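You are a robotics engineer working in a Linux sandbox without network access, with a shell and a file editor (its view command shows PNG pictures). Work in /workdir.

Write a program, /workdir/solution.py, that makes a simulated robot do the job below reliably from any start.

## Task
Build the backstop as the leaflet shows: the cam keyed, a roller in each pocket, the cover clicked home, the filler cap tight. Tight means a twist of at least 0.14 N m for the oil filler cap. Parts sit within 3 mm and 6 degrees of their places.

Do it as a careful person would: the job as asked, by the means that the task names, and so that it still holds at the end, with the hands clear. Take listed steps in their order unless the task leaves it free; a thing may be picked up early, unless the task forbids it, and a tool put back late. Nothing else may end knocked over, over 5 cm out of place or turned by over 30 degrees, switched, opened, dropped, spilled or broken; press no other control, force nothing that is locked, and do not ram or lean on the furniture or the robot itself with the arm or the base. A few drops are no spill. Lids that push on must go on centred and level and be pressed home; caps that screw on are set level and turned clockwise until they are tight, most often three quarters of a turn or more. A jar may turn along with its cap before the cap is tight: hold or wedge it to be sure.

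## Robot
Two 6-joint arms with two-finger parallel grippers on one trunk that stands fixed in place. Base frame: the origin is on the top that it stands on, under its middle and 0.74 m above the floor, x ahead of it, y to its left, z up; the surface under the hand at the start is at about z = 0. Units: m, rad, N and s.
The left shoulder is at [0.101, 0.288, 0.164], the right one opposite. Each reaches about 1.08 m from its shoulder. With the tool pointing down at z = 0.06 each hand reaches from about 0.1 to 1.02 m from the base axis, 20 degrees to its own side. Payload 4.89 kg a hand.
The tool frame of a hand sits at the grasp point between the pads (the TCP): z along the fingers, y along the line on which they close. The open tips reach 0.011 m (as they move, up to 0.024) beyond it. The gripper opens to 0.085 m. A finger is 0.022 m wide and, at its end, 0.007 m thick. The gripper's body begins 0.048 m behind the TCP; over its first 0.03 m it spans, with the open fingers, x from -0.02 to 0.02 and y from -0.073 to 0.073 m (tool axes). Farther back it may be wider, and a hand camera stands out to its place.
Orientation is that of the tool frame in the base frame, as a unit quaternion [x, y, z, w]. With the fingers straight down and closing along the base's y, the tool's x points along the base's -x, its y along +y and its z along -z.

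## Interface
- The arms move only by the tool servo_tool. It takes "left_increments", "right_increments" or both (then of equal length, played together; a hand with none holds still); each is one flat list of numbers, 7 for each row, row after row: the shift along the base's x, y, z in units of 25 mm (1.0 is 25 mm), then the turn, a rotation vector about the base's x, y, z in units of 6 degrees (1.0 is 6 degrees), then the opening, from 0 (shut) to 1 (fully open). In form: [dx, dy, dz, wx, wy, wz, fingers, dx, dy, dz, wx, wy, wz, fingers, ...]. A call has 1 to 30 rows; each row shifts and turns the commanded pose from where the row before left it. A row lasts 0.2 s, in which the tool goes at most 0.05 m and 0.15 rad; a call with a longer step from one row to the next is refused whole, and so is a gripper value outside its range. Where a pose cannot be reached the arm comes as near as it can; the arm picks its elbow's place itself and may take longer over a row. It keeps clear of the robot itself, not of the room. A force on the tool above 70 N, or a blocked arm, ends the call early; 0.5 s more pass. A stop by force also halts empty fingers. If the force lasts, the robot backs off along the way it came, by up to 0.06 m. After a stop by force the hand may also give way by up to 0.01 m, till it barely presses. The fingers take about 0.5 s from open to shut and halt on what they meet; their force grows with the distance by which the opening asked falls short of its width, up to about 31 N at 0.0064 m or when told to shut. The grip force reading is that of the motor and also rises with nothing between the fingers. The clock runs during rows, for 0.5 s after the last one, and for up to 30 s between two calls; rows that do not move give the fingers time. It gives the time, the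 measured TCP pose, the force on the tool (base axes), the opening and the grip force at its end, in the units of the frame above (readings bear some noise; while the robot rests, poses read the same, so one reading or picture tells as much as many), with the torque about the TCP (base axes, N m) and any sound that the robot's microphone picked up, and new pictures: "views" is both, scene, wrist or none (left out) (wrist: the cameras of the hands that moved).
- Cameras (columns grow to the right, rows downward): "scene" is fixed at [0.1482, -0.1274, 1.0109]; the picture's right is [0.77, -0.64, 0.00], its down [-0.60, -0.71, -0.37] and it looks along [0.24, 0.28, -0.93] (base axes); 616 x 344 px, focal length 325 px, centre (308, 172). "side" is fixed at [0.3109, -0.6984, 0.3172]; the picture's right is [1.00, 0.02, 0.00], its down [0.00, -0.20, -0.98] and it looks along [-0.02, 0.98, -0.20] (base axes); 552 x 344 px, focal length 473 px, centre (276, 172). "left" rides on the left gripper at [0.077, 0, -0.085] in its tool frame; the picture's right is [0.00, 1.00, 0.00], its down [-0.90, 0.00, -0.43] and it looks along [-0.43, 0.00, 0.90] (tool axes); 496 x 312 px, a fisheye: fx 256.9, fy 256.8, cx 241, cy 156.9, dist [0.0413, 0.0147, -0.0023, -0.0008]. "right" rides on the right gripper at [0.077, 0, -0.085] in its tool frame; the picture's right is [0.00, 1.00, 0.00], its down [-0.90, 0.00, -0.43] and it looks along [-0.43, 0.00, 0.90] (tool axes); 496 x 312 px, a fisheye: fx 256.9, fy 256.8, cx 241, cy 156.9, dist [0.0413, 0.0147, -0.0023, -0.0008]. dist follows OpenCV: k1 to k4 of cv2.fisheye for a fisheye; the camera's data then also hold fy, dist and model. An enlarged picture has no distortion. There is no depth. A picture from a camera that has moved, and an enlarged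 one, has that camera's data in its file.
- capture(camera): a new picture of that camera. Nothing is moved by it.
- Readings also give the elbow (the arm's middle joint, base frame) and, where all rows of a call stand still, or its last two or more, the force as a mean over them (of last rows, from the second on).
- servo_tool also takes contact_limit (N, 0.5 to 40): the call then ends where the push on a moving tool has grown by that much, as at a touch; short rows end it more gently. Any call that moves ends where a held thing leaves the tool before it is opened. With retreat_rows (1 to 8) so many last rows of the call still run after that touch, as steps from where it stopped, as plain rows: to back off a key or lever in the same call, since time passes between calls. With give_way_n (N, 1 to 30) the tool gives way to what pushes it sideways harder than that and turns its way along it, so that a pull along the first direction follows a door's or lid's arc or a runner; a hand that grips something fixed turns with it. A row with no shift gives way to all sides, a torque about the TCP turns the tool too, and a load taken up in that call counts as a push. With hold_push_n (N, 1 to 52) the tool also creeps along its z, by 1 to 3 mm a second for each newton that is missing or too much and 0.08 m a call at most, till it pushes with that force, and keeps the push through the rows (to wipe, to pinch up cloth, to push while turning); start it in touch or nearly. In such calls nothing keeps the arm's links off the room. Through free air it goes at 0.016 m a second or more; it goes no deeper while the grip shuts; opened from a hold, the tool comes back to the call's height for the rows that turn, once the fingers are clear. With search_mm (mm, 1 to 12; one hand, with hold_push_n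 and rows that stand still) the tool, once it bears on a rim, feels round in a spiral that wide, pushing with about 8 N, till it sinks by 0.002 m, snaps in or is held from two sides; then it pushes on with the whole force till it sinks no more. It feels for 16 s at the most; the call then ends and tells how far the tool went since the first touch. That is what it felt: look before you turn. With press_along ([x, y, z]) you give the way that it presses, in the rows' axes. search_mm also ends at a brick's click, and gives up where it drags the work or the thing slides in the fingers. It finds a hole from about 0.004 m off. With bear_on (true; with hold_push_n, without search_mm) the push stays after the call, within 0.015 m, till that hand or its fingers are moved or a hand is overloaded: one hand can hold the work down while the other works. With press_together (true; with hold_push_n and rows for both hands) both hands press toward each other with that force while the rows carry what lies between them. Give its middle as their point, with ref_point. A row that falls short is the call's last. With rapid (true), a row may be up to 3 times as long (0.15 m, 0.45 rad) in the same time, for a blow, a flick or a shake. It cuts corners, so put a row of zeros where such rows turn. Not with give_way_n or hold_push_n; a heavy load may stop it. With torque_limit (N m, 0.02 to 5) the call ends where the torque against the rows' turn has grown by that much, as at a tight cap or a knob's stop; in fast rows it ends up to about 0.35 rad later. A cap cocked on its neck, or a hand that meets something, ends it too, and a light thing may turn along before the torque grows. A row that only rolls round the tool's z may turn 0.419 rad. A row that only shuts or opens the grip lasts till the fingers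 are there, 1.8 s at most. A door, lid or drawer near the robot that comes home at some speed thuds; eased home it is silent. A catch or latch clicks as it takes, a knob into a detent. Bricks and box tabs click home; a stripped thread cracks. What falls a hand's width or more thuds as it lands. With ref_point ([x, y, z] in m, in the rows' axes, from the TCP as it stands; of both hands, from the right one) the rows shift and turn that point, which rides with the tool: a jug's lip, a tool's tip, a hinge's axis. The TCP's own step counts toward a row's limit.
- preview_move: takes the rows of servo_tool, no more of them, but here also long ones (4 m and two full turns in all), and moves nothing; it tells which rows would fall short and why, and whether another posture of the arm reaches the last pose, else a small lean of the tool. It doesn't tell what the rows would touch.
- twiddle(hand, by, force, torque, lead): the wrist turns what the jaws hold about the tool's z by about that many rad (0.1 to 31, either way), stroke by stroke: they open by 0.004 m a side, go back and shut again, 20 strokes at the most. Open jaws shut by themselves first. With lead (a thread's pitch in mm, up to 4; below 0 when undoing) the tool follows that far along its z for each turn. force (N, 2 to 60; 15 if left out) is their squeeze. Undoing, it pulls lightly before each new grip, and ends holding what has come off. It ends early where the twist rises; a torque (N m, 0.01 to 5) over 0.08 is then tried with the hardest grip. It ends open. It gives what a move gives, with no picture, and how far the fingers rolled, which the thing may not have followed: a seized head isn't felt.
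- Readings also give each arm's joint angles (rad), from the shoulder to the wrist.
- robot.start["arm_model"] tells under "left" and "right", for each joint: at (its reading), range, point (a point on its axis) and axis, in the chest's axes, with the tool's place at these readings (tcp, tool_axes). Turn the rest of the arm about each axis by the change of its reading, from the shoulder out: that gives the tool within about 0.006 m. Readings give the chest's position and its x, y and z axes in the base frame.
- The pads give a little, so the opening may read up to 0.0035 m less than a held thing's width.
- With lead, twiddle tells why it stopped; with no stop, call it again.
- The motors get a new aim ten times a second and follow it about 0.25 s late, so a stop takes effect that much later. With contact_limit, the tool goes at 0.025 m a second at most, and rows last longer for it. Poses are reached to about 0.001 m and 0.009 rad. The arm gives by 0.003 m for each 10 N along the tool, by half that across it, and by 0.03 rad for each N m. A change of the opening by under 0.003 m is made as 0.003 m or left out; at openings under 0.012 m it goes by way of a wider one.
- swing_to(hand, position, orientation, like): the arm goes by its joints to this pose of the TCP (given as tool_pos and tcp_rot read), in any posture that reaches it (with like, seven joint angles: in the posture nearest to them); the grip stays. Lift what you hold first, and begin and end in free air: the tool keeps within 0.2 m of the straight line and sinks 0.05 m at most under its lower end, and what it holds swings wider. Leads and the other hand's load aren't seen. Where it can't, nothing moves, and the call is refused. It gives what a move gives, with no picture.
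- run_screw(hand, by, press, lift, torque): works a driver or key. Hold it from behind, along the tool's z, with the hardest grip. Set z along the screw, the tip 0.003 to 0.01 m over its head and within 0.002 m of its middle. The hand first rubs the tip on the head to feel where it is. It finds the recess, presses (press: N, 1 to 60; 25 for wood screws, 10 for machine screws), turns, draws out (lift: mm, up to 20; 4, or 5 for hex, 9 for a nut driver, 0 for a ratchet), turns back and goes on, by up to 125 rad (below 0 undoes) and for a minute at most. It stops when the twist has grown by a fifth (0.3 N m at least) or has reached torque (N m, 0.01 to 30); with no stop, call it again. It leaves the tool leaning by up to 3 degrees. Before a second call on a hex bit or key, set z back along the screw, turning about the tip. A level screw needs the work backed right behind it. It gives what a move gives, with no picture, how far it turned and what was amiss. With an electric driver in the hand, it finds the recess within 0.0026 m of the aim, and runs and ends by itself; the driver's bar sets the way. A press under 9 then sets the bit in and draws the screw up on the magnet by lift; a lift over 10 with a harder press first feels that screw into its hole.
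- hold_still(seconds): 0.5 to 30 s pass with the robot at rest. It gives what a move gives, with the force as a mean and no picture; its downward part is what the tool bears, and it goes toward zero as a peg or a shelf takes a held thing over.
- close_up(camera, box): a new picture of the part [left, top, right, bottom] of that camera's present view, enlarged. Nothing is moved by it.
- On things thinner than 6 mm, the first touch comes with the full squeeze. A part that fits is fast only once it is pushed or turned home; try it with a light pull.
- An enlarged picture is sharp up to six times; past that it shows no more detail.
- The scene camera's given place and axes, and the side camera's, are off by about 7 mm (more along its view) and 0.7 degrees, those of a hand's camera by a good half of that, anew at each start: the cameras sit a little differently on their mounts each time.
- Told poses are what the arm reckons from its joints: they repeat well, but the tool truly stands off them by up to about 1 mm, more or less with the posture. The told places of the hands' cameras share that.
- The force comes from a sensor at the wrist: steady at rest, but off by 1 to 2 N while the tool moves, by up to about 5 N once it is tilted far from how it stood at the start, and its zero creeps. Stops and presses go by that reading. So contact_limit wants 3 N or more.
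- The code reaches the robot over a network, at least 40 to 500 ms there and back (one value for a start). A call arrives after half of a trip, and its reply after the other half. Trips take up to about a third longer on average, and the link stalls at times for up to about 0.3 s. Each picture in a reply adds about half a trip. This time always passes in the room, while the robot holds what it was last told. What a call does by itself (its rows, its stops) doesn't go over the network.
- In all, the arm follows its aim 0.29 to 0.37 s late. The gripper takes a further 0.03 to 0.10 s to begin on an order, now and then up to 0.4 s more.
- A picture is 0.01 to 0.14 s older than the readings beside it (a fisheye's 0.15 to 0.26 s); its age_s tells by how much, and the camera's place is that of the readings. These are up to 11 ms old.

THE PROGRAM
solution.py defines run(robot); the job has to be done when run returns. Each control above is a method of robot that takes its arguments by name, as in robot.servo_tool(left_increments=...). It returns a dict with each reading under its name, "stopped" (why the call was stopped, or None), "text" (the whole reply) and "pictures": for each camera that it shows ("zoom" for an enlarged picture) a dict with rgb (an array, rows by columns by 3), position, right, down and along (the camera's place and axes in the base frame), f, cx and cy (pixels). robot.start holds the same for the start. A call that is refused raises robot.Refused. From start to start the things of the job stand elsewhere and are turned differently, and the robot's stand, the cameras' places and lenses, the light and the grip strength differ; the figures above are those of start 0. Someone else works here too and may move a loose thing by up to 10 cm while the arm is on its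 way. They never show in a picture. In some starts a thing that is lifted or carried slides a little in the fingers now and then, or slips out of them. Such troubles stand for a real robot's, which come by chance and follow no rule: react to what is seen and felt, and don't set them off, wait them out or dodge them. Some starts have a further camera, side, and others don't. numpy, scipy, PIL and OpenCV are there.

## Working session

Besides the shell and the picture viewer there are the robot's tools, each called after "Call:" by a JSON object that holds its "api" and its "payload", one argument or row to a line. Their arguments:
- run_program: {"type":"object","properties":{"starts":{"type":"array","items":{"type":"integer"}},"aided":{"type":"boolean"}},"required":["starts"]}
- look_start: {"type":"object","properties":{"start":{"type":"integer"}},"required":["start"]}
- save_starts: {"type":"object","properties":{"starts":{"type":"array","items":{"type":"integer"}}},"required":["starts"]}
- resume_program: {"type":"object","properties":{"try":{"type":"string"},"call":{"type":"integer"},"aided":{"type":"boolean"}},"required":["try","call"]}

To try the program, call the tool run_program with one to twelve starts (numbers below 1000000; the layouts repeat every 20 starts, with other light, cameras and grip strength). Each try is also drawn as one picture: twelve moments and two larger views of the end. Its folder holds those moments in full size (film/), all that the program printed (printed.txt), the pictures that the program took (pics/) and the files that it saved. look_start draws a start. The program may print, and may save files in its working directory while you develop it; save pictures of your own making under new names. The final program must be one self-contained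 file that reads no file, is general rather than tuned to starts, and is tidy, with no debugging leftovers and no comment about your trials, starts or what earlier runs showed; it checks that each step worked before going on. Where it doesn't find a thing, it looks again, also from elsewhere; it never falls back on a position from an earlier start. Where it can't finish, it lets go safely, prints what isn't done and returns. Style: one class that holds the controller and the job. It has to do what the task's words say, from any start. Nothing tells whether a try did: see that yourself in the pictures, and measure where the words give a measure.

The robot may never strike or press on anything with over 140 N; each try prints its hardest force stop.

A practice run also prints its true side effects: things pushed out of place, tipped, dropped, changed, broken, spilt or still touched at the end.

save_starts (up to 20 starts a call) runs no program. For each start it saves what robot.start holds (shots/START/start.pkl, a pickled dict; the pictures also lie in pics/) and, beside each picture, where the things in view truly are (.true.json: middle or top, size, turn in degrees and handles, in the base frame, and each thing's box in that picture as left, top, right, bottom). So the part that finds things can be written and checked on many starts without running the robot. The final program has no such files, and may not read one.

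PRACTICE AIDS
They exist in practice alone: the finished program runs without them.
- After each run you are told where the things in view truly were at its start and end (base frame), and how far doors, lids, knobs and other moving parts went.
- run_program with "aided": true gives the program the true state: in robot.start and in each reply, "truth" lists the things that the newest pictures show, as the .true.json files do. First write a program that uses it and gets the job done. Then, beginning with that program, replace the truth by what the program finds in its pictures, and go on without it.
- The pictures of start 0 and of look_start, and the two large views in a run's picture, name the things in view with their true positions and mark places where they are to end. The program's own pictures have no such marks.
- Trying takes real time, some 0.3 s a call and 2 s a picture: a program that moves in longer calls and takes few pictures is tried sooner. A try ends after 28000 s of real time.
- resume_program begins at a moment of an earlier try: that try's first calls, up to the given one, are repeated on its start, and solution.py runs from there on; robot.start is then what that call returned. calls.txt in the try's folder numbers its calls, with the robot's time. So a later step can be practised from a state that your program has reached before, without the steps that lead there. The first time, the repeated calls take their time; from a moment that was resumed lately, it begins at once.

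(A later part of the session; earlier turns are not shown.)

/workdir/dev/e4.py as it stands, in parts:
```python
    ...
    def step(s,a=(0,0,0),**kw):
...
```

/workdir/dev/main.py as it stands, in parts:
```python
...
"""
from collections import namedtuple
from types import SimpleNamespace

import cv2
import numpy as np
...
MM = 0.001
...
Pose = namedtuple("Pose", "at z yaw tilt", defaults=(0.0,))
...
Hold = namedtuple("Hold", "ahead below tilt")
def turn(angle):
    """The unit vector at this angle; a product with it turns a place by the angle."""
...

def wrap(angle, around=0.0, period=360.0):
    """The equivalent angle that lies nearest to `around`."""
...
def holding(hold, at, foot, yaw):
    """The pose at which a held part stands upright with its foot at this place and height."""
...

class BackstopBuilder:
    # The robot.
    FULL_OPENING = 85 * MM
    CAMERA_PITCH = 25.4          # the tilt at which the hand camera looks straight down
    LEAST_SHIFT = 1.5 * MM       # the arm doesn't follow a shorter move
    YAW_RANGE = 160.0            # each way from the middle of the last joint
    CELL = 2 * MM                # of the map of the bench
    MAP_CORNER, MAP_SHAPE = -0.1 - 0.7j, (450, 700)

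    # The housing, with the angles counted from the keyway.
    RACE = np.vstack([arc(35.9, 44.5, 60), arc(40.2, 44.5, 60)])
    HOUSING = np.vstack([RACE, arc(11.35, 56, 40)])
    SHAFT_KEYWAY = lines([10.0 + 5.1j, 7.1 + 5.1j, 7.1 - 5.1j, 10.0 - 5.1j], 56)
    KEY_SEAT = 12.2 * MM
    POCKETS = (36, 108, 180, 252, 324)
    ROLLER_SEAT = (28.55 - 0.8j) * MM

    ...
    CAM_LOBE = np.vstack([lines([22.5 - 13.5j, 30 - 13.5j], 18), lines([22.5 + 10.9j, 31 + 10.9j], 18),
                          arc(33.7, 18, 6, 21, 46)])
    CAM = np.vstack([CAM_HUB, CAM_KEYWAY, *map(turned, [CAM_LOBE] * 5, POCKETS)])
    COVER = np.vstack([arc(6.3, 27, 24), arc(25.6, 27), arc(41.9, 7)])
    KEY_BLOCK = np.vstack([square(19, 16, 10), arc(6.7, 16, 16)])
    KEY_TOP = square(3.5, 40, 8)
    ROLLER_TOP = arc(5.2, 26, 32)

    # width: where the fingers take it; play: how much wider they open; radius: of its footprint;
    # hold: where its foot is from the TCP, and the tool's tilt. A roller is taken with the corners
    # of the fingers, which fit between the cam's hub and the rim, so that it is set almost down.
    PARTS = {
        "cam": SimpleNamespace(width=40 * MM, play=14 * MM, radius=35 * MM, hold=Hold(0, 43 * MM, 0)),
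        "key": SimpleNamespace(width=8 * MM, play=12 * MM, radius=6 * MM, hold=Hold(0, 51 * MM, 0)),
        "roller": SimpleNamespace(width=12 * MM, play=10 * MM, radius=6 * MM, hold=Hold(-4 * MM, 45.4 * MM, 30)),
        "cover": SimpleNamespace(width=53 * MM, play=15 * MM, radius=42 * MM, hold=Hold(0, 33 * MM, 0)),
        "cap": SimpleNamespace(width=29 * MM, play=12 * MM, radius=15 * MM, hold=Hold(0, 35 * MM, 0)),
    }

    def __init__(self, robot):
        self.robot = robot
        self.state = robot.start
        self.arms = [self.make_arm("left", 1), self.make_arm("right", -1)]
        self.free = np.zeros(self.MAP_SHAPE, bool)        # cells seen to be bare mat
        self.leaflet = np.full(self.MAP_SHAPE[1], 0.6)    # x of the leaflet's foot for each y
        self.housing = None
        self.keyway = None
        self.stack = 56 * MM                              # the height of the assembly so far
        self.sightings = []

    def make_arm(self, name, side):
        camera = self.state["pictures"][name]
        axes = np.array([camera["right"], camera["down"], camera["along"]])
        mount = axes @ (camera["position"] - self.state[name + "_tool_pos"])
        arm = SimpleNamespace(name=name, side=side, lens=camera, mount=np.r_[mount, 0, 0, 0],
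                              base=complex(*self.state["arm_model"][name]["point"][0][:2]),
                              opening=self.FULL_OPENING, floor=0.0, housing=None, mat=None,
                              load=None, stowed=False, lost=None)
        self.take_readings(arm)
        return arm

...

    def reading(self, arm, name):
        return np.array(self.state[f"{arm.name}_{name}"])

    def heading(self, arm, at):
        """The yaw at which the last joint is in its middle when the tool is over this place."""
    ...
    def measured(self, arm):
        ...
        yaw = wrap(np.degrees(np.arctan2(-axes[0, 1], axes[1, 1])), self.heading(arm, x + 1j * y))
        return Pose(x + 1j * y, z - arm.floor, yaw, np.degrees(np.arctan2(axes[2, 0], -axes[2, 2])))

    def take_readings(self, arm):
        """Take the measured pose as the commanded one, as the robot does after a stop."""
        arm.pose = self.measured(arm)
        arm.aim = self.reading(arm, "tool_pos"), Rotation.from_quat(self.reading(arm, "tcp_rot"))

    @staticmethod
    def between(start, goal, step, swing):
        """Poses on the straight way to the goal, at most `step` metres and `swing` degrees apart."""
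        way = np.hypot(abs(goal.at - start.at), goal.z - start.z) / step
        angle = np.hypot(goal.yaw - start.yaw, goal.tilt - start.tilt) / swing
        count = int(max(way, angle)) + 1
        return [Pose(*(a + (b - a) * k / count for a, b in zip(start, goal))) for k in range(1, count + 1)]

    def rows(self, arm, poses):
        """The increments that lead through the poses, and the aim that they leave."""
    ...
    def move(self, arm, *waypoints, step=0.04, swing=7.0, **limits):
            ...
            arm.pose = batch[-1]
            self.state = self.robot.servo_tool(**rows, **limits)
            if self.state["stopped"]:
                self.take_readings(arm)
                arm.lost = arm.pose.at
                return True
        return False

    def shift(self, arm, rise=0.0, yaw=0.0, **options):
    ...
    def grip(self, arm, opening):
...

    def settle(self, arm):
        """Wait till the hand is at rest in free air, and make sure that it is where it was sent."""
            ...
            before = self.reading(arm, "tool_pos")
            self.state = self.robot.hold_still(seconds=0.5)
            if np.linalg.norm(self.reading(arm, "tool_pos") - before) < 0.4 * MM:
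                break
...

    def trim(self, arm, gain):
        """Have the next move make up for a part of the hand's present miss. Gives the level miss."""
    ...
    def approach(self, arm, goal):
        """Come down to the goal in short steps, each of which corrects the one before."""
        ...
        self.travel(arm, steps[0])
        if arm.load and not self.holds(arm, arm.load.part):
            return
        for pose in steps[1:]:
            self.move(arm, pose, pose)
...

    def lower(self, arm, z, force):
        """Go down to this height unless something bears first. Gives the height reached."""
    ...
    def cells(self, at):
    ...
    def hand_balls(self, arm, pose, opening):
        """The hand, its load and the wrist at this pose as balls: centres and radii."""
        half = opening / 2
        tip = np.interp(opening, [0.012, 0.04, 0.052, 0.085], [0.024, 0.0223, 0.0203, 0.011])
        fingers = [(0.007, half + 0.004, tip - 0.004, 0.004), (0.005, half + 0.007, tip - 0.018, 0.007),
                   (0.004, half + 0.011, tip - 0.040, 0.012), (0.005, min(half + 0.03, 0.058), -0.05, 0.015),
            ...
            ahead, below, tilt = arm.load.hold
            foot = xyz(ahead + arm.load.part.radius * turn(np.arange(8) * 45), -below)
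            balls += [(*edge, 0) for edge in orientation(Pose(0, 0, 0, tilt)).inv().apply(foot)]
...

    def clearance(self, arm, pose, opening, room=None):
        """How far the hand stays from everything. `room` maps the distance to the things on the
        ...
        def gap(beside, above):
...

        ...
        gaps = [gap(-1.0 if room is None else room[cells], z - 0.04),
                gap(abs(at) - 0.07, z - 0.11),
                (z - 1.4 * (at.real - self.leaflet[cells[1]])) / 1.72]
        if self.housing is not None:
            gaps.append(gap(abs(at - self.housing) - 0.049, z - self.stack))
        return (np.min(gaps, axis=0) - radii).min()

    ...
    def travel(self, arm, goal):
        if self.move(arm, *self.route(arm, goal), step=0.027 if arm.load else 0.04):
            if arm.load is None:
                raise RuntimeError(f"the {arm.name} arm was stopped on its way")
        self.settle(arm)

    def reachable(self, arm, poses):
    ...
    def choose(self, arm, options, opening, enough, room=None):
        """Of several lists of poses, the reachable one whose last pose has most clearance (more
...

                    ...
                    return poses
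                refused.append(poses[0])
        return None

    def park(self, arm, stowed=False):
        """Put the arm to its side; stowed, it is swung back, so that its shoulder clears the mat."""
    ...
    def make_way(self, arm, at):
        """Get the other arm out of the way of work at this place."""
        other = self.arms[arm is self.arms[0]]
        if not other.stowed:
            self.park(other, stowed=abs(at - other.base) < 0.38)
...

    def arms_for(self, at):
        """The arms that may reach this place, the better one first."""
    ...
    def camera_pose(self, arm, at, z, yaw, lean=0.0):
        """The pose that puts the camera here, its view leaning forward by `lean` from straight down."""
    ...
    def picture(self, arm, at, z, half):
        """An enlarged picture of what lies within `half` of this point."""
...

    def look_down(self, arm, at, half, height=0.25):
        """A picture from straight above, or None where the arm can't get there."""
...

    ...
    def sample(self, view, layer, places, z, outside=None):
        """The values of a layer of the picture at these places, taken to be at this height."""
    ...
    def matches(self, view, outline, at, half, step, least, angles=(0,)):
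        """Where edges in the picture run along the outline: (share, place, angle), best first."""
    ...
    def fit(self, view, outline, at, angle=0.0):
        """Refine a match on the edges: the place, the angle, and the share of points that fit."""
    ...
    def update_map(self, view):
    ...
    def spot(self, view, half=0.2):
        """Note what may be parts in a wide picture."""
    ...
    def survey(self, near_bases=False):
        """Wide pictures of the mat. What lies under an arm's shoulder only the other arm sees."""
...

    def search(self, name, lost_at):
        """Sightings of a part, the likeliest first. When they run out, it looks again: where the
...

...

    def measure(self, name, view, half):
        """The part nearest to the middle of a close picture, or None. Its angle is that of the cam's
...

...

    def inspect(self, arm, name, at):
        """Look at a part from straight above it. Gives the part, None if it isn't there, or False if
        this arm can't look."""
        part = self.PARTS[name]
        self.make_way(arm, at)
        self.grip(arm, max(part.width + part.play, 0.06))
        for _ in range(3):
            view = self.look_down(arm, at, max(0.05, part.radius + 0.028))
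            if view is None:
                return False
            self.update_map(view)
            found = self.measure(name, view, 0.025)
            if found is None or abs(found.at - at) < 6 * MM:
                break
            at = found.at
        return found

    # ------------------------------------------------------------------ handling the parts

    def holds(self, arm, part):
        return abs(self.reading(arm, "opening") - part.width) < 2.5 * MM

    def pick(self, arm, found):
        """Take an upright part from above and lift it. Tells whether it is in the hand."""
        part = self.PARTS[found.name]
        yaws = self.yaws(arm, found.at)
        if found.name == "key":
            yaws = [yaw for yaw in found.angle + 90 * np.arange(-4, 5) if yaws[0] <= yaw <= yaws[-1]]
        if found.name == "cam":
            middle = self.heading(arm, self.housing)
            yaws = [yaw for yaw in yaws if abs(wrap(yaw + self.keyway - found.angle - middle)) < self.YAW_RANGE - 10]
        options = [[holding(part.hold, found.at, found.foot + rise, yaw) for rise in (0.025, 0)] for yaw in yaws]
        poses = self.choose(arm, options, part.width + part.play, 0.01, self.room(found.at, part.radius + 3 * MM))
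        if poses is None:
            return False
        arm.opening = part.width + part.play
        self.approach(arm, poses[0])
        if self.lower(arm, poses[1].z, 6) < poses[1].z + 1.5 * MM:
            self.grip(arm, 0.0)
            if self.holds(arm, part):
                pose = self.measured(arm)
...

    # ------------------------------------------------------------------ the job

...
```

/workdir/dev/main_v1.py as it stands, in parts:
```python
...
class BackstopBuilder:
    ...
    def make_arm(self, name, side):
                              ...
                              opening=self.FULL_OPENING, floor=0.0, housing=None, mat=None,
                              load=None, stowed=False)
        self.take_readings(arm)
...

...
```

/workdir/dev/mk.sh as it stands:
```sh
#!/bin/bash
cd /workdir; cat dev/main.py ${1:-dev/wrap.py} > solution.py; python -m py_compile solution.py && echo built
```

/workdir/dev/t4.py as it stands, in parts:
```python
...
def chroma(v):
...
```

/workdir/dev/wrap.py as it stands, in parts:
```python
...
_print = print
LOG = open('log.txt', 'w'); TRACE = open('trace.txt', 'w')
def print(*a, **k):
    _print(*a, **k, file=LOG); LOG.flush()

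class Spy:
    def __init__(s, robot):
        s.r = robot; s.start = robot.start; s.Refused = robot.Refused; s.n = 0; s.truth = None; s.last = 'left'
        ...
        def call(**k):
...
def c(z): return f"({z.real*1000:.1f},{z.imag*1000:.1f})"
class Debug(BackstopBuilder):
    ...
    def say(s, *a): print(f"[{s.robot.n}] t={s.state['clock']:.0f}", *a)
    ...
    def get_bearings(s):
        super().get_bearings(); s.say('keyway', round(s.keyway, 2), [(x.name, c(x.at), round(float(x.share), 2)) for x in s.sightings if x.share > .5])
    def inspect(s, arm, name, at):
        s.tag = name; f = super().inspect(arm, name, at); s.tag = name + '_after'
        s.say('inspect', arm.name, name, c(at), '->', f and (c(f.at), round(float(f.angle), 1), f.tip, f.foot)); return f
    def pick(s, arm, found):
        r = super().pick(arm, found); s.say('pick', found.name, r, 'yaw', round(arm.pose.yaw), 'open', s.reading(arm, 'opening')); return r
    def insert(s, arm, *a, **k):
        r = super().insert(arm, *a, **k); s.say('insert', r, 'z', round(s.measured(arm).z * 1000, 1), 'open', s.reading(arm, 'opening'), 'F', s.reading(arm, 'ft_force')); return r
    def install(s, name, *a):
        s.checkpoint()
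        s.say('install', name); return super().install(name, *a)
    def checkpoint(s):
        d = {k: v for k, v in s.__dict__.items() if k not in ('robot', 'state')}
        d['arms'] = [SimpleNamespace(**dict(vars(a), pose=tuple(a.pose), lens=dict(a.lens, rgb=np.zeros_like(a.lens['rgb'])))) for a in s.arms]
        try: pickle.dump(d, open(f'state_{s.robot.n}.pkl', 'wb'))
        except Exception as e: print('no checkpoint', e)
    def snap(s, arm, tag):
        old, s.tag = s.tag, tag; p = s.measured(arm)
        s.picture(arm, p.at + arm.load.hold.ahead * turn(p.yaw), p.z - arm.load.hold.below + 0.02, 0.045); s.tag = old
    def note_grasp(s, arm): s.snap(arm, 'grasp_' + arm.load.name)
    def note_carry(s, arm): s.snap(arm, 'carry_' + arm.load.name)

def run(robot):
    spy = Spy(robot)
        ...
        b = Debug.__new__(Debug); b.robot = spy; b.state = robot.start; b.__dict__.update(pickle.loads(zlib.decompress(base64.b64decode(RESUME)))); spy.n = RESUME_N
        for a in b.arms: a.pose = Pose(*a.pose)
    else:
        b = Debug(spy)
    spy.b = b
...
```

```bash
cd /workdir/dev; cp main.py main_v2.py; python - <<'E'
import re
s=open('main.py').read()
def rep(a,b,n=1):
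    global s
    assert s.count(a)==n,(s.count(a),a)
    s=s.replace(a,b)
def cut(a,b,new):
    global s
    i=s.index(a); j=s.index(b,i); s=s[:i]+new+s[j:]

rep("from collections import namedtuple\n","from collections import namedtuple\nfrom contextlib import suppress\nfrom itertools import islice, product\n")
rep('''class BackstopBuilder:
    # The robot.
''','''class BackstopBuilder:
    class OutOfReach(RuntimeError):
        """The arm has no way to a pose."""

    class Dropped(RuntimeError):
        """A part has slipped out of the fingers."""

    # The robot.
''')
cut("    # width: where the fingers","    def __init__",'''    # width: where the fingers take it; play: how much wider they open; radius: of its footprint;
    # middle: the height of its widest part's middle; hold: how it is taken when it stands. A roller is
    # taken with the fingers' corners, which fit between the cam's hub and the rim.
    PARTS = {name: SimpleNamespace(width=width * MM, play=play * MM, radius=radius * MM, middle=middle * MM,
                                   hold=Hold(ahead * MM, below * MM, tilt))
             for name, width, play, radius, middle, (ahead, below, tilt) in (
                 ("cam", 40, 14, 35, 9, (0, 43, 0)),
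                 ("key", 8, 12, 6, 18, (0, 51, 0)),
                 ("roller", 12, 10, 6, 13, (-4, 45.4, 30)),
                 ("cover", 53, 15, 42, 4, (0, 33, 0)),
                 ("cap", 29, 12, 15, 16, (0, 35, 0)))}

''')
rep('''        self.sightings = []

''','''        self.sightings = []
        self.at_work = self.arms[0]
        self.latched = False                              # whether the cover was last heard to click home

''')
rep("load=None, stowed=False, lost=None)","load=None, stowed=False)")
rep('''    def reading(self, arm, name):''','''    def call(self, control, **arguments):
        """Use one of the robot's controls, and listen for the cover's catch."""
        self.state = control(**arguments)
        heard = self.state["text"].partition("heard:")[2]
        if "snap" in heard or "pop" in heard:
            self.latched = heard.rfind("snap") > heard.rfind("pop")

    def reading(self, arm, name):''')
rep('''            self.state = self.robot.servo_tool(**rows, **limits)
            if self.state["stopped"]:
                self.take_readings(arm)
                arm.lost = arm.pose.at
                return True
''','''            self.call(self.robot.servo_tool, **rows, **limits)
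            if self.state["stopped"]:
                self.take_readings(arm)
            if arm.load and not self.holds(arm, arm.load.width):
                arm.load = None
                raise self.Dropped("a part slipped out of the fingers")
            if self.state["stopped"]:
                return True
''')
rep('''            self.state = self.robot.hold_still(seconds=0.5)
            if np''','''            self.call(self.robot.hold_still, seconds=0.5)
            if np''')
rep('''        if arm.load and not self.holds(arm, arm.load.part):
            return
''','')
rep('''    def settle(self, arm):''','''    def holds(self, arm, width):
        return abs(self.reading(arm, "opening") - width) < 2.5 * MM

    @staticmethod
    def finger_reach(opening):
        """How far the fingertips lie beyond the TCP."""
        return np.interp(opening, [0.012, 0.04, 0.052, 0.085], [0.024, 0.0223, 0.0203, 0.011])

    def settle(self, arm):''')
rep('''        half = opening / 2
        tip = np.interp(opening, [0.012, 0.04, 0.052, 0.085], [0.024, 0.0223, 0.0203, 0.011])
''','''        half, tip = opening / 2, self.finger_reach(opening)
''')
rep("ahead + arm.load.part.radius *","ahead + arm.load.radius *")
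rep('''                gap(abs(at) - 0.07, z - 0.11),
                (z - 1.4 * (at.real - self.leaflet[cells[1]])) / 1.72]
''','''                gap(abs(at) - 0.07, z - 0.11),
                np.where(radii > 0.02, z, 1.0),
                np.maximum(z * turn(60).real - (at.real - self.leaflet[cells[1]]) * turn(60).imag, z - 0.27)]
''')
rep('''            if arm.load is None:
                raise RuntimeError(f"the {arm.name} arm was stopped on its way")
''','''            raise RuntimeError(f"the {arm.name} arm was stopped on its way")
''')
rep('''                refused.append(poses[0])
        return None
''','''                refused.append(poses[0])
        raise self.OutOfReach(f"the {arm.name} arm can't get there")
''')
rep('''        other = self.arms[arm is self.arms[0]]
''','''        self.at_work, other = arm, self.arms[arm is self.arms[0]]
''')
cut("    def look_down(","    @staticmethod\n    def project",'''    def look_down(self, arm, at, half):
        """A picture from straight above, past the open fingers."""
        self.grip(arm, max(arm.opening, 0.06))
        options = [[self.camera_pose(arm, at, 0.25, yaw)] for yaw in self.yaws(arm, at, 15)[1:-1]]
        self.travel(arm, self.choose(arm, options, arm.opening, 0.03)[0])
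        return self.picture(arm, at, 0.025, half)

''')
cut("    def search(","    def measure(",'''    def search(self, name):
        """Places where the part may be, the likeliest first. When they run out it looks over the mat
        again, then from other places, and at last at whatever is faintly like the part."""
        for least, near_bases in product((0.5, 0.0), (None, False, True)):
            for view in [] if near_bases is None else self.survey(near_bases):
                self.update_map(view)
                self.spot(view)
            while candidates := [seen for seen in self.sightings if seen.name == name and seen.share > least]:
                best = max(candidates, key=lambda seen: round(seen.share, 1) + 0.01 * seen.at.imag)
                self.forget(name, best.at)
                yield best.at

    def forget(self, name, at):
        self.sightings = [seen for seen in self.sightings if seen.name != name or abs(seen.at - at) > 15 * MM]

''')
cut("    def inspect(","    # ------------------------------------------------------------------ the job",'''    def inspect(self, arm, name, at):
        """Look at a part from straight above it. Gives the part, or None if it isn't there."""
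        part = self.PARTS[name]
        self.make_way(arm, at)
        arm.opening = max(part.width + part.play, 0.06)
        for _ in range(3):
            view = self.look_down(arm, at, max(0.05, part.radius + 0.028))
            self.update_map(view)
            found = self.measure(name, view, 0.025)
            if found is None or abs(found.at - at) < 6 * MM:
                break
            at = found.at
        return found

    def sees(self, arm, outline, foot, at, slack, angles=(0,)):
        """Whether a part with this outline stands at this height within `slack` of the place."""
        outline = outline + [0, 0, foot]
        view = self.look_down(arm, at, abs(outline[:, 0]).max() + 0.025)
        fits = [self.fit(view, outline, *match[1:])
                for match in self.matches(view, outline, at, 2 * slack, 0.25 * MM, 0.35, angles)[:1]]
        self.note_fits(fits, at)
        return any(share > 0.6 and abs(place - at) < slack for place, _, share in fits)

    def note_fits(self, fits, at):
        pass

    # ------------------------------------------------------------------ handling the parts

    def upright_grasps(self, arm, found):
        """Poses at which to take a standing part, each with the hold that it gives."""
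        hold, yaws = self.PARTS[found.name].hold, self.yaws(arm, found.at)
        if found.name == "key":
            yaws = [yaw for yaw in found.angle + 90 * np.arange(-4, 5) if yaws[0] <= yaw <= yaws[-1]]
        if found.name == "cam":
            middle = self.heading(arm, self.housing)
            yaws = [yaw for yaw in yaws if abs(wrap(yaw + self.keyway - found.angle - middle)) < self.YAW_RANGE - 10]
        return {holding(hold, found.at, found.foot, yaw): hold for yaw in yaws}

    def tipped_grasps(self, arm, found):
        """The same for a tipped part: it is taken across its axis, so that a tilt stands it up."""
        part, grasps = self.PARTS[found.name], {}
        for forward, tilt in product((1, -1), range(-40, 61, 5)):
            yaw = wrap(found.angle + 90 - 90 * forward, self.heading(arm, found.at))
            tip = found.tip * (forward if found.name == "cap" else np.sign(tilt))
            lowest = (24 * MM - 11j * MM * np.sign(tilt)) * turn(tilt)
            offset = 21 * MM * turn(tilt)               # from the part's middle to the TCP: up + i * forward
            offset += max(0.0, lowest.real + MM - part.width / 2 - offset.real)
            if tip and -40 <= tilt - tip <= 60:
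                upright = offset / turn(tip)
                pose = Pose(found.at + offset.imag * turn(yaw), part.width / 2 + offset.real, yaw, tilt)
                grasps[pose] = Hold(-upright.imag, part.middle + upright.real, tilt - tip)
        return grasps

    def pick(self, arm, found):
        """Take a part from above and lift it. Tells whether it is in the hand."""
        part = self.PARTS[found.name]
        grasps = (self.tipped_grasps if found.tip else self.upright_grasps)(arm, found)
        room = self.room(found.at, (part.middle if found.tip else part.radius) + 3 * MM)
        above, goal = self.choose(arm, [[pose._replace(z=pose.z + 0.025), pose] for pose in grasps],
                                  part.width + part.play, 0.01, room)
        self.forget(found.name, found.at)
        arm.opening = part.width + part.play
        self.approach(arm, above)
        if self.lower(arm, goal.z, 6) < goal.z + 1.5 * MM:
            self.grip(arm, 0.0)
            if self.holds(arm, part.width):
                pose, hold = self.measured(arm), grasps[goal]
                hold = Hold(hold.ahead + ((goal.at - pose.at) / turn(pose.yaw)).real, hold.below + pose.z - goal.z, hold.tilt)
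                arm.load = SimpleNamespace(name=found.name, width=part.width, radius=part.radius, hold=hold,
                                           angle=found.angle - pose.yaw)
                self.note_grasp(arm)
            else:
                self.grip(arm, part.width + part.play)
        self.shift(arm, rise=0.03, step=0.01)
        return arm.load is not None

    def note_grasp(self, arm):
        pass

    def let_go(self, arm, play):
        width, arm.load = arm.load.width, None
        self.grip(arm, width + play)
        self.shift(arm, rise=0.03, step=0.01)

    def put_down(self, arm):
        """Stand the held part on a bare spot of the mat near by, to be taken afresh from there."""
        load, room = arm.load, self.room()
        places, space = self.places()[::12, ::12], room[::12, ::12] - load.radius
        spots = (space > 0.03) & (abs(places - arm.base) > 0.28) & (abs(places.imag) < 0.4) & (places.real > 0.12)
        order = np.argsort((abs(places - arm.pose.at) - 2 * np.minimum(space, 0.06))[spots])
        for at in places[spots][order][:40]:
            options = [[holding(load.hold, at, foot, yaw) for foot in (0.02, 0)] for yaw in self.yaws(arm, at, 20)]
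            options = [poses for poses in options if self.clearance(arm, poses[1], load.width, room) > 0.008]
            with suppress(self.OutOfReach):
                above, goal = self.choose(arm, options, load.width, 0.025, room)
                self.make_way(arm, at)
                self.travel(arm, above)
                self.lower(arm, goal.z - 6 * MM, 4)
                self.let_go(arm, 12 * MM)
                self.sightings.append(SimpleNamespace(name=load.name, at=at, share=2.0))
                return
        raise RuntimeError(f"there is no room to put the {load.name} down")

    def fetch(self, name):
        """Find a part and pick it up; a tipped one is stood up first. Gives the arm that holds it."""
        for at in islice(self.search(name), 40):
            for arm in self.arms_for(at):
                with suppress(self.OutOfReach):
                    found = self.inspect(arm, name, at)
                    if found and self.pick(arm, found):
                        if not found.tip:
                            return arm
                        self.put_down(arm)
                    break
        raise RuntimeError(f"no {name} was found within reach")

    def insert(self, arm, at, yaw, start, seat, slack, force):
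        """Bring the held part over its place and lower its foot from `start` to `seat`, feeling round
        where it bears more than `slack` too early. Tells whether it got there."""
        above, goal = (holding(arm.load.hold, at, foot, yaw) for foot in (start, seat))
        for aside in (0, *(0.9 * MM * turn(yaw + np.array([0, 180, 90, 270])))):
            self.approach(arm, above._replace(at=above.at + aside))
            self.note_carry(arm)
            if self.lower(arm, goal.z, force) < goal.z + slack:
                return True
            self.move(arm, arm.pose._replace(z=above.z), step=0.01)
        return False

    def note_carry(self, arm):
        pass

    def press(self, arm, at, yaw, top, force, opening=0.0):
        """Press with the fingertips on something whose top should be at this height. Gives how much
        higher it is."""
        level = top + self.finger_reach(opening)
        self.grip(arm, opening)
        self.travel(arm, Pose(at, level + 0.025, yaw))
        height = self.lower(arm, level - force / self.STIFFNESS - 2 * MM, force)
        self.shift(arm, rise=0.025, step=0.01)
        return height - level

''')
rep('''    CELL = 2 * MM ''','''    STIFFNESS = 2700.0           # of the arm along the tool, in N/m
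    CELL = 2 * MM ''')
cut("    def install(","def run(robot):",'''    def install(self, name, put_in, secure, *where):
        """Fetch a part, put it in and make sure of it. One that won't go in is taken afresh."""
        for _ in range(6):
            with suppress(self.Dropped):
                arm = self.fetch(name)
                put_in(arm, *where)
                if arm.load:
                    self.put_down(arm)
            self.make_way(self.at_work, self.housing)
            if secure(self.at_work, *where):
                return
        raise RuntimeError(f"the {name} didn't go in")

    def put_cam(self, arm):
        yaw = wrap(self.keyway - arm.load.angle, self.heading(arm, self.housing))
        if self.insert(arm, arm.housing, yaw, 60 * MM, 16 * MM, 8 * MM, 8):
            self.let_go(arm, 7 * MM)

    def secure_cam(self, arm):
        return self.sees(arm, self.CAM, 18 * MM, arm.housing, 2 * MM, self.keyway + np.arange(-6, 7))

    def key_yaw(self, arm):
        """The yaw nearest to the present one at which the fingers close across the keyway."""
        middle = self.heading(arm, self.housing)
        yaws = [yaw for yaw in wrap(self.keyway + np.array([0, 180]), middle) if abs(yaw - middle) < self.YAW_RANGE]
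        return min(yaws, key=lambda yaw: abs(yaw - arm.pose.yaw))

    def put_key(self, arm):
        seat = arm.housing + self.KEY_SEAT * turn(self.keyway)
        if self.insert(arm, seat, self.key_yaw(arm), 60 * MM, 31 * MM, 10 * MM, 5):
            self.let_go(arm, 6 * MM)

    def secure_key(self, arm):
        self.stack = 60 * MM
        beside = arm.housing + (self.KEY_SEAT + 9 * MM) * turn(self.keyway)     # so as to miss the shaft
        return any(abs(self.press(arm, beside, self.key_yaw(arm), 59.7 * MM, force)) < 2 * MM for force in (12, 25))

    def put_roller(self, arm, pocket):
        seat = arm.housing + self.ROLLER_SEAT * turn(self.keyway + pocket)
        inward = np.angle(arm.housing - seat, deg=True)
        for skew in sorted(range(-20, 21, 5), key=abs):
            yaw = wrap(inward + skew, self.heading(arm, self.housing))
            foot = (25.4 + 0.08 * abs(skew)) * MM
            if self.reachable(arm, [holding(arm.load.hold, seat, z, yaw) for z in (0.06, foot)]):
                if self.insert(arm, seat, yaw, 50 * MM, foot, 2.5 * MM, 5):
                    self.let_go(arm, 4 * MM)
                return

    def secure_roller(self, arm, pocket):
        seat = arm.housing + self.ROLLER_SEAT * turn(self.keyway + pocket)
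        return self.sees(arm, self.ROLLER_TOP, 18.5 * MM, seat, 3 * MM)

    def free_yaw(self, arm):
        return np.clip(arm.pose.yaw, *self.yaws(arm, self.housing)[[0, -1]])

    def put_cover(self, arm):
        if self.insert(arm, arm.housing, self.free_yaw(arm), 63 * MM, 45.3 * MM, 4 * MM, 10):
            self.let_go(arm, 10 * MM)

    def secure_cover(self, arm):
        self.stack = 73 * MM
        return self.sees(arm, self.COVER, 45.5 * MM, arm.housing, 3 * MM) and self.click_home(arm, 0.0)

    def click_home(self, arm, opening):
        """Press on the cover's hub till its catch is heard."""
        for force in (38, 40, 40):
            if not self.latched:
                self.press(arm, arm.housing, self.free_yaw(arm), 71.3 * MM, force, opening)
        return self.latched

    def twist(self, arm):
        """The torque against a clockwise turn, at rest."""
        self.call(self.robot.hold_still, seconds=0.5)
        return self.reading(arm, "torque")[2]

    def screw(self, arm):
        """Give the cap three quarters of a turn under a light push. Tells whether it was braked."""
        self.shift(arm, rise=-7 / self.STIFFNESS)
        return self.shift(arm, yaw=-270, swing=9.1, torque_limit=0.07)

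    def put_cap(self, arm):
        if self.insert(arm, arm.housing, self.heading(arm, self.housing) + 135, 77 * MM, 65 * MM, 5.5 * MM, 4):
            self.screw(arm)
            self.let_go(arm, 10 * MM)

    def secure_cap(self, arm):
        """Screw the cap in, stroke by stroke, and try its twist once it is braked. The firm push of
        that trial keeps the cover from turning along."""
        self.stack = 93 * MM
        view = self.look_down(arm, arm.housing, 0.04)
        if np.mean(self.sample(view, view.chroma.real, arm.housing + 12 * MM * turn(np.arange(36) * 10), 0.09) < -0.3) < 0.8:
            return False
        width, start = self.PARTS["cap"].width, Pose(arm.housing, 102 * MM, self.heading(arm, self.housing) + 135)
        self.travel(arm, start._replace(z=0.125))
        braked = tight = False
        for _ in range(12):
            arm.opening = width + 10 * MM
            self.move(arm, *[start._replace(z=start.z + 6 * MM)] * 2, swing=22)
            for rise in (3 * MM, 0):
                self.trim(arm, 0.7)
                self.move(arm, *[start._replace(z=start.z + rise)] * 2)
            zero = np.mean([self.twist(arm) for _ in range(3)])
            self.grip(arm, width + 2 * MM)
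            self.grip(arm, 0.0)
            if braked:
                self.shift(arm, rise=-17 / self.STIFFNESS)
                twists = []
                for _ in range(7):
                    self.shift(arm, yaw=-4.0, swing=1.5)
                    twists.append(self.twist(arm) - zero)
                braked, tight = False, np.mean(twists[-4:]) > 0.2
                self.note_twists(arm, twists)
            else:
                braked = self.screw(arm) or self.twist(arm) - zero > 0.11
            self.grip(arm, width + 10 * MM)
            self.move(arm, arm.pose._replace(z=start.z + 6 * MM))
            if tight:
                break
        if not self.click_home(arm, width + 10 * MM):
            raise RuntimeError("the cover has come off its catch")
        if not tight or self.press(arm, arm.housing, self.free_yaw(arm), 86.8 * MM, 6) > 2 * MM:
            raise RuntimeError("the cap won't screw home")
        return True

    def note_twists(self, arm, twists):
        pass

    def withdraw(self):
        """Put down whatever is held and take the hands clear."""
        for arm in sorted(self.arms, key=lambda arm: arm is not self.at_work):
            with suppress(RuntimeError, self.robot.Refused):
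                if arm.load:
                    self.put_down(arm)
            with suppress(RuntimeError, self.robot.Refused):
                self.park(arm, arm.stowed)

    def run(self):
        steps = [("cam", self.put_cam, self.secure_cam), ("key", self.put_key, self.secure_key),
                 *(("roller", self.put_roller, self.secure_roller, pocket) for pocket in self.POCKETS),
                 ("cover", self.put_cover, self.secure_cover), ("cap", self.put_cap, self.secure_cap)]
        try:
            self.get_bearings()
            while steps:
                self.install(*steps[0])
                del steps[0]
        except (RuntimeError, self.robot.Refused) as error:
            print(f"Not done: {', '.join(step[0] for step in steps)} ({error}).")
        self.withdraw()


''')
open('main.py','w').write(s)

w=open('wrap.py').read()
w=w.replace('''    def pick(s, arm, found):
        r = super().pick(arm, found); s.say('pick', found.name, r, 'yaw', round(arm.pose.yaw), 'open', s.reading(arm, 'opening')); return r
''','''    def pick(s, arm, found):
        r = super().pick(arm, found); s.say('pick', found.name, r, 'yaw', round(arm.pose.yaw), 'tilt', round(arm.pose.tilt), 'open', s.reading(arm, 'opening')); return r
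    def put_down(s, arm):
        h = arm.load.hold; super().put_down(arm); s.say('put_down', c(s.sightings[-1].at), 'yaw', round(arm.pose.yaw), 'tilt', round(arm.pose.tilt), 'foot', round((arm.pose.z - 0.03 - h.below) * 1000, 1))
    def press(s, arm, *a):
        r = super().press(arm, *a); s.say('press', round(a[2] * 1000, 1), a[3], 'proud', round(r * 1000, 1)); return r
    def note_fits(s, fits, at): s.say('sees', [(c(p - at), round(float(a), 1), round(float(sh), 2)) for p, a, sh in fits])
    def note_twists(s, arm, t): s.say('twists', np.round(t, 2), s.reading(arm, 'ft_force'))
    def screw(s, arm):
        p = s.measured(arm); r = super().screw(arm); q = s.measured(arm); s.say('screw', r, round(p.z * 1000, 1), round((p.z - q.z) * 1000, 1), round(p.yaw - arm.pose.yaw), s.reading(arm, 'torque')[2]); return r
    def move(s, arm, *a, **k):
        try: return super().move(arm, *a, **k)
        except s.Dropped: s.say('DROPPED at', c(s.measured(arm).at), round(s.measured(arm).z * 1000)); raise
''')
w=w.replace("'z', round(s.measured(arm).z * 1000, 1), 'open'","'foot', round((s.measured(arm).z - arm.load.hold.below) * 1000, 1), 'open'")
w=w.replace("if k not in ('robot', 'state')}","if k not in ('robot', 'state', 'at_work')}")
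w=w.replace("lens=dict(a.lens, rgb=np.zeros_like(a.lens['rgb'])))) for a in s.arms]","lens=dict(a.lens, rgb=np.zeros_like(a.lens['rgb'])))) for a in s.arms]")
w=w.replace("        for a in b.arms: a.pose = Pose(*a.pose)\n","        for a in b.arms: a.pose = Pose(*a.pose)\n        b.at_work = b.arms[0]; b.latched = getattr(b, 'latched', False)\n")
w=w.replace("    _print(*a, **k, file=LOG); LOG.flush()\n","    _print(*a, **k, file=LOG); LOG.flush()\n    if str(a[0]).startswith('Not done'): _print(*a)\n")
w=w.replace("    def note_grasp(s, arm): s.snap(arm, 'grasp_' + arm.load.name)\n    def note_carry(s, arm): s.snap(arm, 'carry_' + arm.load.name)\n","")
open('wrap.py','w').write(w)
E
./mk.sh; python - <<'E'
import sys; sys.path.insert(0,'/workdir/dev')
from off2 import *
b,V=load('023_start211'); d=pickle.load(open('/workdir/runs/023_start211/state_260.pkl','rb')); b.__dict__.update(d)
for a in b.arms: a.pose=Pose(*a.pose)
for f in (SimpleNamespace(name='roller',at=0.1575-0.1187j,angle=-73.3,tip=90,foot=0),SimpleNamespace(name='cap',at=0.18+0.09j,angle=-54,tip=41,foot=0)):
  arm=b.arms[1]; room=b.room(f.at,0.019)
  for p,h in list(b.tipped_grasps(arm,f).items())[::1 if f.tip==90 else 4]:
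    print(np.round((p.at-f.at)/turn(p.yaw)*1000,1),round(p.z*1000,1),round(p.yaw),p.tilt,'hold',np.array(h)*[1000,1000,1],round(b.clearance(arm,p,0.022,room)*1000))
E
```

```text
built
(-13.5-0j) 26.5 -73 -40 hold [-20.46  26.5   50.  ] 9
(-12+0j) 27.0 -73 -35 hold [-20.97  25.05  55.  ] 8
(-10.5+0j) 27.3 -73 -30 hold [-21.28  23.5   60.  ] 9
(16.1-0j) 24.9 -73 50 hold [ 18.85  29.09 -40.  ] -1
(17.2+0j) 23.8 -73 55 hold [ 17.78  30.2  -35.  ] -6
(18.2-0j) 22.5 -73 60 hold [ 16.53  31.19 -30.  ] -11
(-13.5-0j) 26.5 107 -40 hold [-20.46  26.5   50.  ] 4
(-12+0j) 27.0 107 -35 hold [-20.97  25.05  55.  ] 4
(-10.5-0j) 27.3 107 -30 hold [-21.28  23.5   60.  ] 4
(16.1-0j) 24.9 107 50 hold [ 18.85  29.09 -40.  ] 8
(17.2+0j) 23.8 107 55 hold [ 17.78  30.2  -35.  ] 6
(18.2-0j) 22.5 107 60 hold [ 16.53  31.19 -30.  ] 2
(1.8+0j) 35.4 -54 5 hold [ 12.34  32.99 -36.  ] 8
(8.9+0j) 33.5 -54 25 hold [  5.79  36.19 -16.  ] 8
(14.8-0j) 29.3 -54 45 hold [-1.46 36.95  4.  ] 10
(-13.5+0j) 30.6 126 -40 hold [-0.37 37.    1.  ] 2
(-7.2+0j) 34.2 126 -20 hold [-7.53 35.61 21.  ] 8
0j 35.5 126 0 hold [-13.78  31.85  41.  ] 6
```

```bash
cd /workdir/dev; python - <<'E'
s=open('main.py').read()
def rep(a,b,n=1):
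    global s
    assert s.count(a)==n,(s.count(a),a)
    s=s.replace(a,b)
rep('''                arm.load = None
                raise self.Dropped''','''                arm.load = None
                self.shift(arm, rise=0.03)
                raise self.Dropped''')
rep('''        self.grip(arm, opening)
        self.travel(arm, Pose(at, level + 0.025, yaw))
''','''        self.travel(arm, Pose(at, level + 0.025, yaw))
        self.grip(arm, opening)
''')
rep('''            with suppress(RuntimeError, self.robot.Refused):
                self.park(arm, arm.stowed)''','''            with suppress(RuntimeError, self.robot.Refused):
                if not arm.load:
                    self.grip(arm, max(arm.opening, 0.04))
                self.park(arm, arm.stowed)''')
open('main.py','w').write(s)
E
./mk.sh
```

```text
built
```

Call:
{"api": "run_program", "payload": {
  "starts": [228,229,238,237,239,211,213],
  "aided": true
}}

```text
start 228: the program ran to its end; ended at 970 s after 581 calls; force stops 0; side effects: none; picture: runs/030_start228/film.png
truly, at the start (base frame, m): star cam middle [0.325, 0.185, 0.017], turned -17.0 degrees; black shaft key middle [0.43, 0.115, 0.022], turned -90.0 degrees; clutch roller middle [0.269, -0.08, 0.013], turned -18.0 degrees; clutch roller middle [0.334, 0.103, 0.013], turned 78.0 degrees; clutch roller middle [0.4, -0.237, 0.013], turned -38.0 degrees; clutch roller middle [0.371, -0.402, 0.013], turned -17.0 degrees; clutch roller middle [0.348, -0.225, 0.013], turned -52.0 degrees; backstop cover middle [0.46, 0.31, 0.014], turned 63.0 degrees; oil filler cap middle [0.287, -0.173, 0.012], turned 42.0 degrees; backstop leaflet middle [0.642, 0.007, 0.133], turned -90.0 degrees; masking tape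 middle [0.64, -0.405, 0.013], turned -90.0 degrees; wire brush middle [0.66, 0.395, 0.02], turned -110.0 degrees
truly, at the end (base frame, m): star cam middle [0.389, -0.005, 0.035], turned -90.0 degrees; black shaft key middle [0.378, -0.005, 0.042], turned -90.0 degrees; clutch roller middle [0.399, -0.032, 0.031], turned 93.0 degrees; clutch roller middle [0.366, -0.021, 0.031], turned -71.0 degrees; clutch roller middle [0.4, 0.022, 0.031], turned 62.0 degrees; clutch roller middle [0.367, 0.012, 0.031], turned 52.0 degrees; clutch roller middle [0.419, -0.006, 0.031], turned -11.0 degrees; backstop cover middle [0.39, -0.005, 0.058], turned 13.0 degrees; oil filler cap middle [0.39, -0.005, 0.075], turned -20.0 degrees; masking tape middle [0.64, -0.405, 0.013], turned -90.0 degrees; wire brush middle [0.66, 0.395, 0.02], turned -110.0 degrees
Not done: cap (the cap won't screw home).

start 229: the program ran to its end; ended at 981 s after 585 calls; force stops 0; side effects: none; picture: runs/030_start229/film.png
truly, at the start (base frame, m): star cam middle [0.492, 0.034, 0.017], turned 84.0 degrees; black shaft key middle [0.43, 0.215, 0.022], turned -90.0 degrees; clutch roller middle [0.464, 0.093, 0.013], turned 23.0 degrees; clutch roller middle [0.236, 0.123, 0.013], turned 57.0 degrees; clutch roller middle [0.425, -0.13, 0.013], turned 31.0 degrees; clutch roller middle [0.377, -0.092, 0.013], turned 54.0 degrees; clutch roller middle [0.291, 0.001, 0.013], turned 7.0 degrees; backstop cover middle [0.451, 0.462, 0.014], turned 22.0 degrees; oil filler cap middle [0.471, 0.167, 0.012], turned 18.0 degrees; backstop leaflet middle [0.65, 0.082, 0.133], turned -89.0 degrees; masking tape middle [0.64, -0.305, 0.013], turned -90.0 degrees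; wire brush middle [0.66, 0.495, 0.02], turned -110.0 degrees
truly, at the end (base frame, m): star cam middle [0.39, 0.095, 0.035], turned -90.0 degrees; black shaft key middle [0.378, 0.095, 0.042], turned -90.0 degrees; clutch roller middle [0.399, 0.068, 0.031], turned -61.0 degrees; clutch roller middle [0.366, 0.079, 0.031], turned 92.0 degrees; clutch roller middle [0.368, 0.112, 0.031], turned 87.0 degrees; clutch roller middle [0.4, 0.122, 0.031], turned -71.0 degrees; clutch roller middle [0.419, 0.093, 0.031], turned 81.0 degrees; backstop cover middle [0.39, 0.095, 0.058], turned -29.0 degrees; oil filler cap middle [0.39, 0.095, 0.075], turned 67.0 degrees; wire brush middle [0.66, 0.495, 0.02], turned -110.0 degrees
Not done: cap (the cap won't screw home).

start 238: the program ran to its end; ended at 1000 s after 719 calls; force stops 0; side effects: none; picture: runs/030_start238/film.png
truly, at the start (base frame, m): star cam middle [0.219, 0.1, 0.017], turned -50.0 degrees; black shaft key middle [0.43, 0.115, 0.022], turned -90.0 degrees; clutch roller middle [0.473, 0.129, 0.006], turned -95.0 degrees; clutch roller middle [0.304, -0.096, 0.013], turned -158.0 degrees; clutch roller middle [0.198, -0.227, 0.013], turned -123.0 degrees; clutch roller middle [0.365, -0.122, 0.013], turned -99.0 degrees; clutch roller middle [0.395, -0.108, 0.013], turned 92.0 degrees; backstop cover middle [0.36, 0.265, 0.014], turned -77.0 degrees; oil filler cap middle [0.399, -0.235, 0.012], turned 137.0 degrees; masking tape middle [0.64, -0.405, 0.013], turned -90.0 degrees; backstop leaflet middle [0.607, -0.108, 0.133], turned -98.0 degrees; wire brush middle [0.66, 0.395, 0.02], turned -110.0 degrees
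truly, at the end (base frame, m): star cam middle [0.389, -0.005, 0.035], turned -90.0 degrees; black shaft key middle [0.377, -0.005, 0.042], turned -90.0 degrees; clutch roller middle [0.367, 0.013, 0.031], turned -26.0 degrees; clutch roller middle [0.366, -0.021, 0.031], turned -47.0 degrees; clutch roller middle [0.399, 0.023, 0.031], turned -52.0 degrees; clutch roller middle [0.419, -0.005, 0.031], turned -168.0 degrees; clutch roller middle [0.398, -0.032, 0.031], turned -176.0 degrees; backstop cover middle [0.39, -0.005, 0.058], turned -133.0 degrees; oil filler cap middle [0.39, -0.005, 0.075], turned -127.0 degrees; masking tape middle [0.64, -0.405, 0.013], turned -90.0 degrees; wire brush middle [0.66, 0.395, 0.02], turned -110.0 degrees
Not done: cap (the cap won't screw home).

start 237: the program ran to its end; ended at 1467 s after 879 calls; force stops 0; side effects: none; picture: runs/030_start237/film.png
truly, at the start (base frame, m): star cam middle [0.179, 0.183, 0.017], turned 11.0 degrees; black shaft key middle [0.43, 0.215, 0.022], turned -90.0 degrees; clutch roller middle [0.158, -0.182, 0.013], turned 45.0 degrees; clutch roller middle [0.26, 0.045, 0.013], turned 54.0 degrees; clutch roller middle [0.486, -0.073, 0.013], turned -79.0 degrees; clutch roller middle [0.517, 0.04, 0.013], turned -124.0 degrees; clutch roller middle [0.271, 0.002, 0.013], turned -24.0 degrees; backstop cover middle [0.324, 0.39, 0.014], turned -47.0 degrees; oil filler cap middle [0.511, 0.164, 0.012], turned 126.0 degrees; backstop leaflet middle [0.655, 0.125, 0.133], turned -92.0 degrees; masking tape middle [0.64, -0.305, 0.013], turned -90.0 degrees; wire brush middle [0.66, 0.495, 0.02], turned -110.0 degrees
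truly, at the end (base frame, m): star cam middle [0.389, 0.095, 0.035], turned -89.0 degrees; black shaft key middle [0.378, 0.095, 0.042], turned -88.0 degrees; clutch roller middle [0.419, 0.093, 0.031], turned 126.0 degrees; clutch roller middle [0.349, -0.095, 0.006], turned 17.0 degrees; clutch roller middle [0.398, 0.068, 0.031], turned 29.0 degrees; clutch roller middle [0.4, 0.122, 0.031], turned -29.0 degrees; clutch roller middle [0.367, 0.079, 0.031], turned -66.0 degrees; backstop cover middle [0.324, 0.39, 0.014], turned -47.0 degrees; oil filler cap middle [0.511, 0.164, 0.012], turned 126.0 degrees; wire brush middle [0.66, 0.495, 0.02], turned -110.0 degrees
Not done: roller, cover, cap (no roller was found within reach).

start 239: the program ran to its end; ended at 881 s after 574 calls; force stops 0; side effects: none; picture: runs/030_start239/film.png
truly, at the start (base frame, m): star cam middle [0.225, -0.059, 0.017], turned 135.0 degrees; black shaft key middle [0.43, 0.215, 0.022], turned -90.0 degrees; clutch roller middle [0.495, 0.089, 0.013], turned -34.0 degrees; clutch roller middle [0.464, 0.079, 0.013], turned -28.0 degrees; clutch roller middle [0.228, 0.174, 0.013], turned 143.0 degrees; clutch roller middle [0.419, -0.115, 0.013], turned 171.0 degrees; clutch roller middle [0.161, -0.165, 0.013], turned 146.0 degrees; backstop cover middle [0.288, 0.246, 0.014], turned 84.0 degrees; oil filler cap middle [0.489, 0.204, 0.012], turned 134.0 degrees; wire brush middle [0.66, 0.495, 0.02], turned -110.0 degrees; backstop leaflet middle [0.656, 0.126, 0.133], turned -91.0 degrees; masking tape middle [0.64, -0.305, 0.013], turned -90.0 degrees
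truly, at the end (base frame, m): star cam middle [0.39, 0.095, 0.035], turned -90.0 degrees; black shaft key middle [0.378, 0.095, 0.042], turned -90.0 degrees; clutch roller middle [0.398, 0.068, 0.031], turned 48.0 degrees; clutch roller middle [0.419, 0.094, 0.031], turned 145.0 degrees; clutch roller middle [0.366, 0.079, 0.031], turned 174.0 degrees; clutch roller middle [0.4, 0.122, 0.031], turned 136.0 degrees; clutch roller middle [0.367, 0.112, 0.031], turned 129.0 degrees; backstop cover middle [0.39, 0.095, 0.058], turned 32.0 degrees; oil filler cap middle [0.39, 0.095, 0.075], turned -165.0 degrees; wire brush middle [0.66, 0.495, 0.02], turned -110.0 degrees
Not done: cap (the cap won't screw home).

start 211: the program ran to its end; ended at 846 s after 567 calls; force stops 0; side effects: none; picture: runs/030_start211/film.png
truly, at the start (base frame, m): star cam middle [0.218, 0.168, 0.017], turned 46.0 degrees; black shaft key middle [0.38, 0.165, 0.022], turned -90.0 degrees; clutch roller middle [0.368, 0.194, 0.013], turned -27.0 degrees; clutch roller middle [0.367, -0.167, 0.013], turned -55.0 degrees; clutch roller middle [0.32, -0.204, 0.013], turned -13.0 degrees; clutch roller middle [0.426, -0.206, 0.013], turned 30.0 degrees; backstop cover middle [0.28, 0.309, 0.014], turned 152.0 degrees; oil filler cap middle [0.455, -0.122, 0.012], turned 130.0 degrees; backstop leaflet middle [0.605, 0.036, 0.133], turned -87.0 degrees; masking tape middle [0.59, -0.355, 0.013], turned -90.0 degrees; wire brush middle [0.61, 0.445, 0.02], turned -110.0 degrees
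truly, at the end (base frame, m): star cam middle [0.34, 0.045, 0.035], turned -90.0 degrees; black shaft key middle [0.328, 0.045, 0.042], turned 180.0 degrees; clutch roller middle [0.317, 0.029, 0.031], turned 78.0 degrees; clutch roller middle [0.369, 0.045, 0.031], turned 31.0 degrees; clutch roller middle [0.405, -0.245, 0.013], turned -91.0 degrees; clutch roller middle [0.35, 0.072, 0.031], turned -98.0 degrees; clutch roller middle [0.348, 0.018, 0.031], turned 119.0 degrees; backstop cover middle [0.28, 0.309, 0.014], turned 152.0 degrees; oil filler cap middle [0.455, -0.122, 0.012], turned 130.0 degrees; wire brush middle [0.61, 0.445, 0.02], turned -110.0 degrees; masking tape middle [0.59, -0.355, 0.013], turned -90.0 degrees
Not done: roller, cover, cap (the right arm was stopped on its way).

start 213: the program ran to its end; ended at 823 s after 566 calls; force stops 0; side effects: none; picture: runs/030_start213/film.png
truly, at the start (base frame, m): star cam middle [0.34, 0.238, 0.017], turned 89.0 degrees; black shaft key middle [0.43, 0.215, 0.022], turned -90.0 degrees; clutch roller middle [0.136, -0.165, 0.013], turned -41.0 degrees; clutch roller middle [0.51, 0.214, 0.013], turned -138.0 degrees; clutch roller middle [0.436, -0.199, 0.013], turned 89.0 degrees; clutch roller middle [0.38, -0.224, 0.013], turned 161.0 degrees; clutch roller middle [0.221, -0.057, 0.013], turned 17.0 degrees; backstop cover middle [0.454, 0.306, 0.014], turned -102.0 degrees; oil filler cap middle [0.484, -0.101, 0.012], turned 99.0 degrees; masking tape middle [0.64, -0.305, 0.013], turned -90.0 degrees; backstop leaflet middle [0.649, 0.036, 0.133], turned -87.0 degrees; wire brush middle [0.66, 0.495, 0.02], turned -110.0 degrees
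truly, at the end (base frame, m): star cam middle [0.389, 0.095, 0.035], turned -90.0 degrees; black shaft key middle [0.377, 0.095, 0.042], turned 180.0 degrees; clutch roller middle [0.366, 0.079, 0.031], turned 38.0 degrees; clutch roller middle [0.399, 0.122, 0.031], turned -168.0 degrees; clutch roller middle [0.367, 0.112, 0.031], turned -140.0 degrees; clutch roller middle [0.398, 0.068, 0.031], turned 117.0 degrees; backstop cover middle [0.39, 0.095, 0.058], turned -157.0 degrees; oil filler cap middle [0.39, 0.095, 0.075], turned -134.0 degrees; wire brush middle [0.66, 0.495, 0.02], turned -110.0 degrees
Not done: cap (the cap won't screw home).
```

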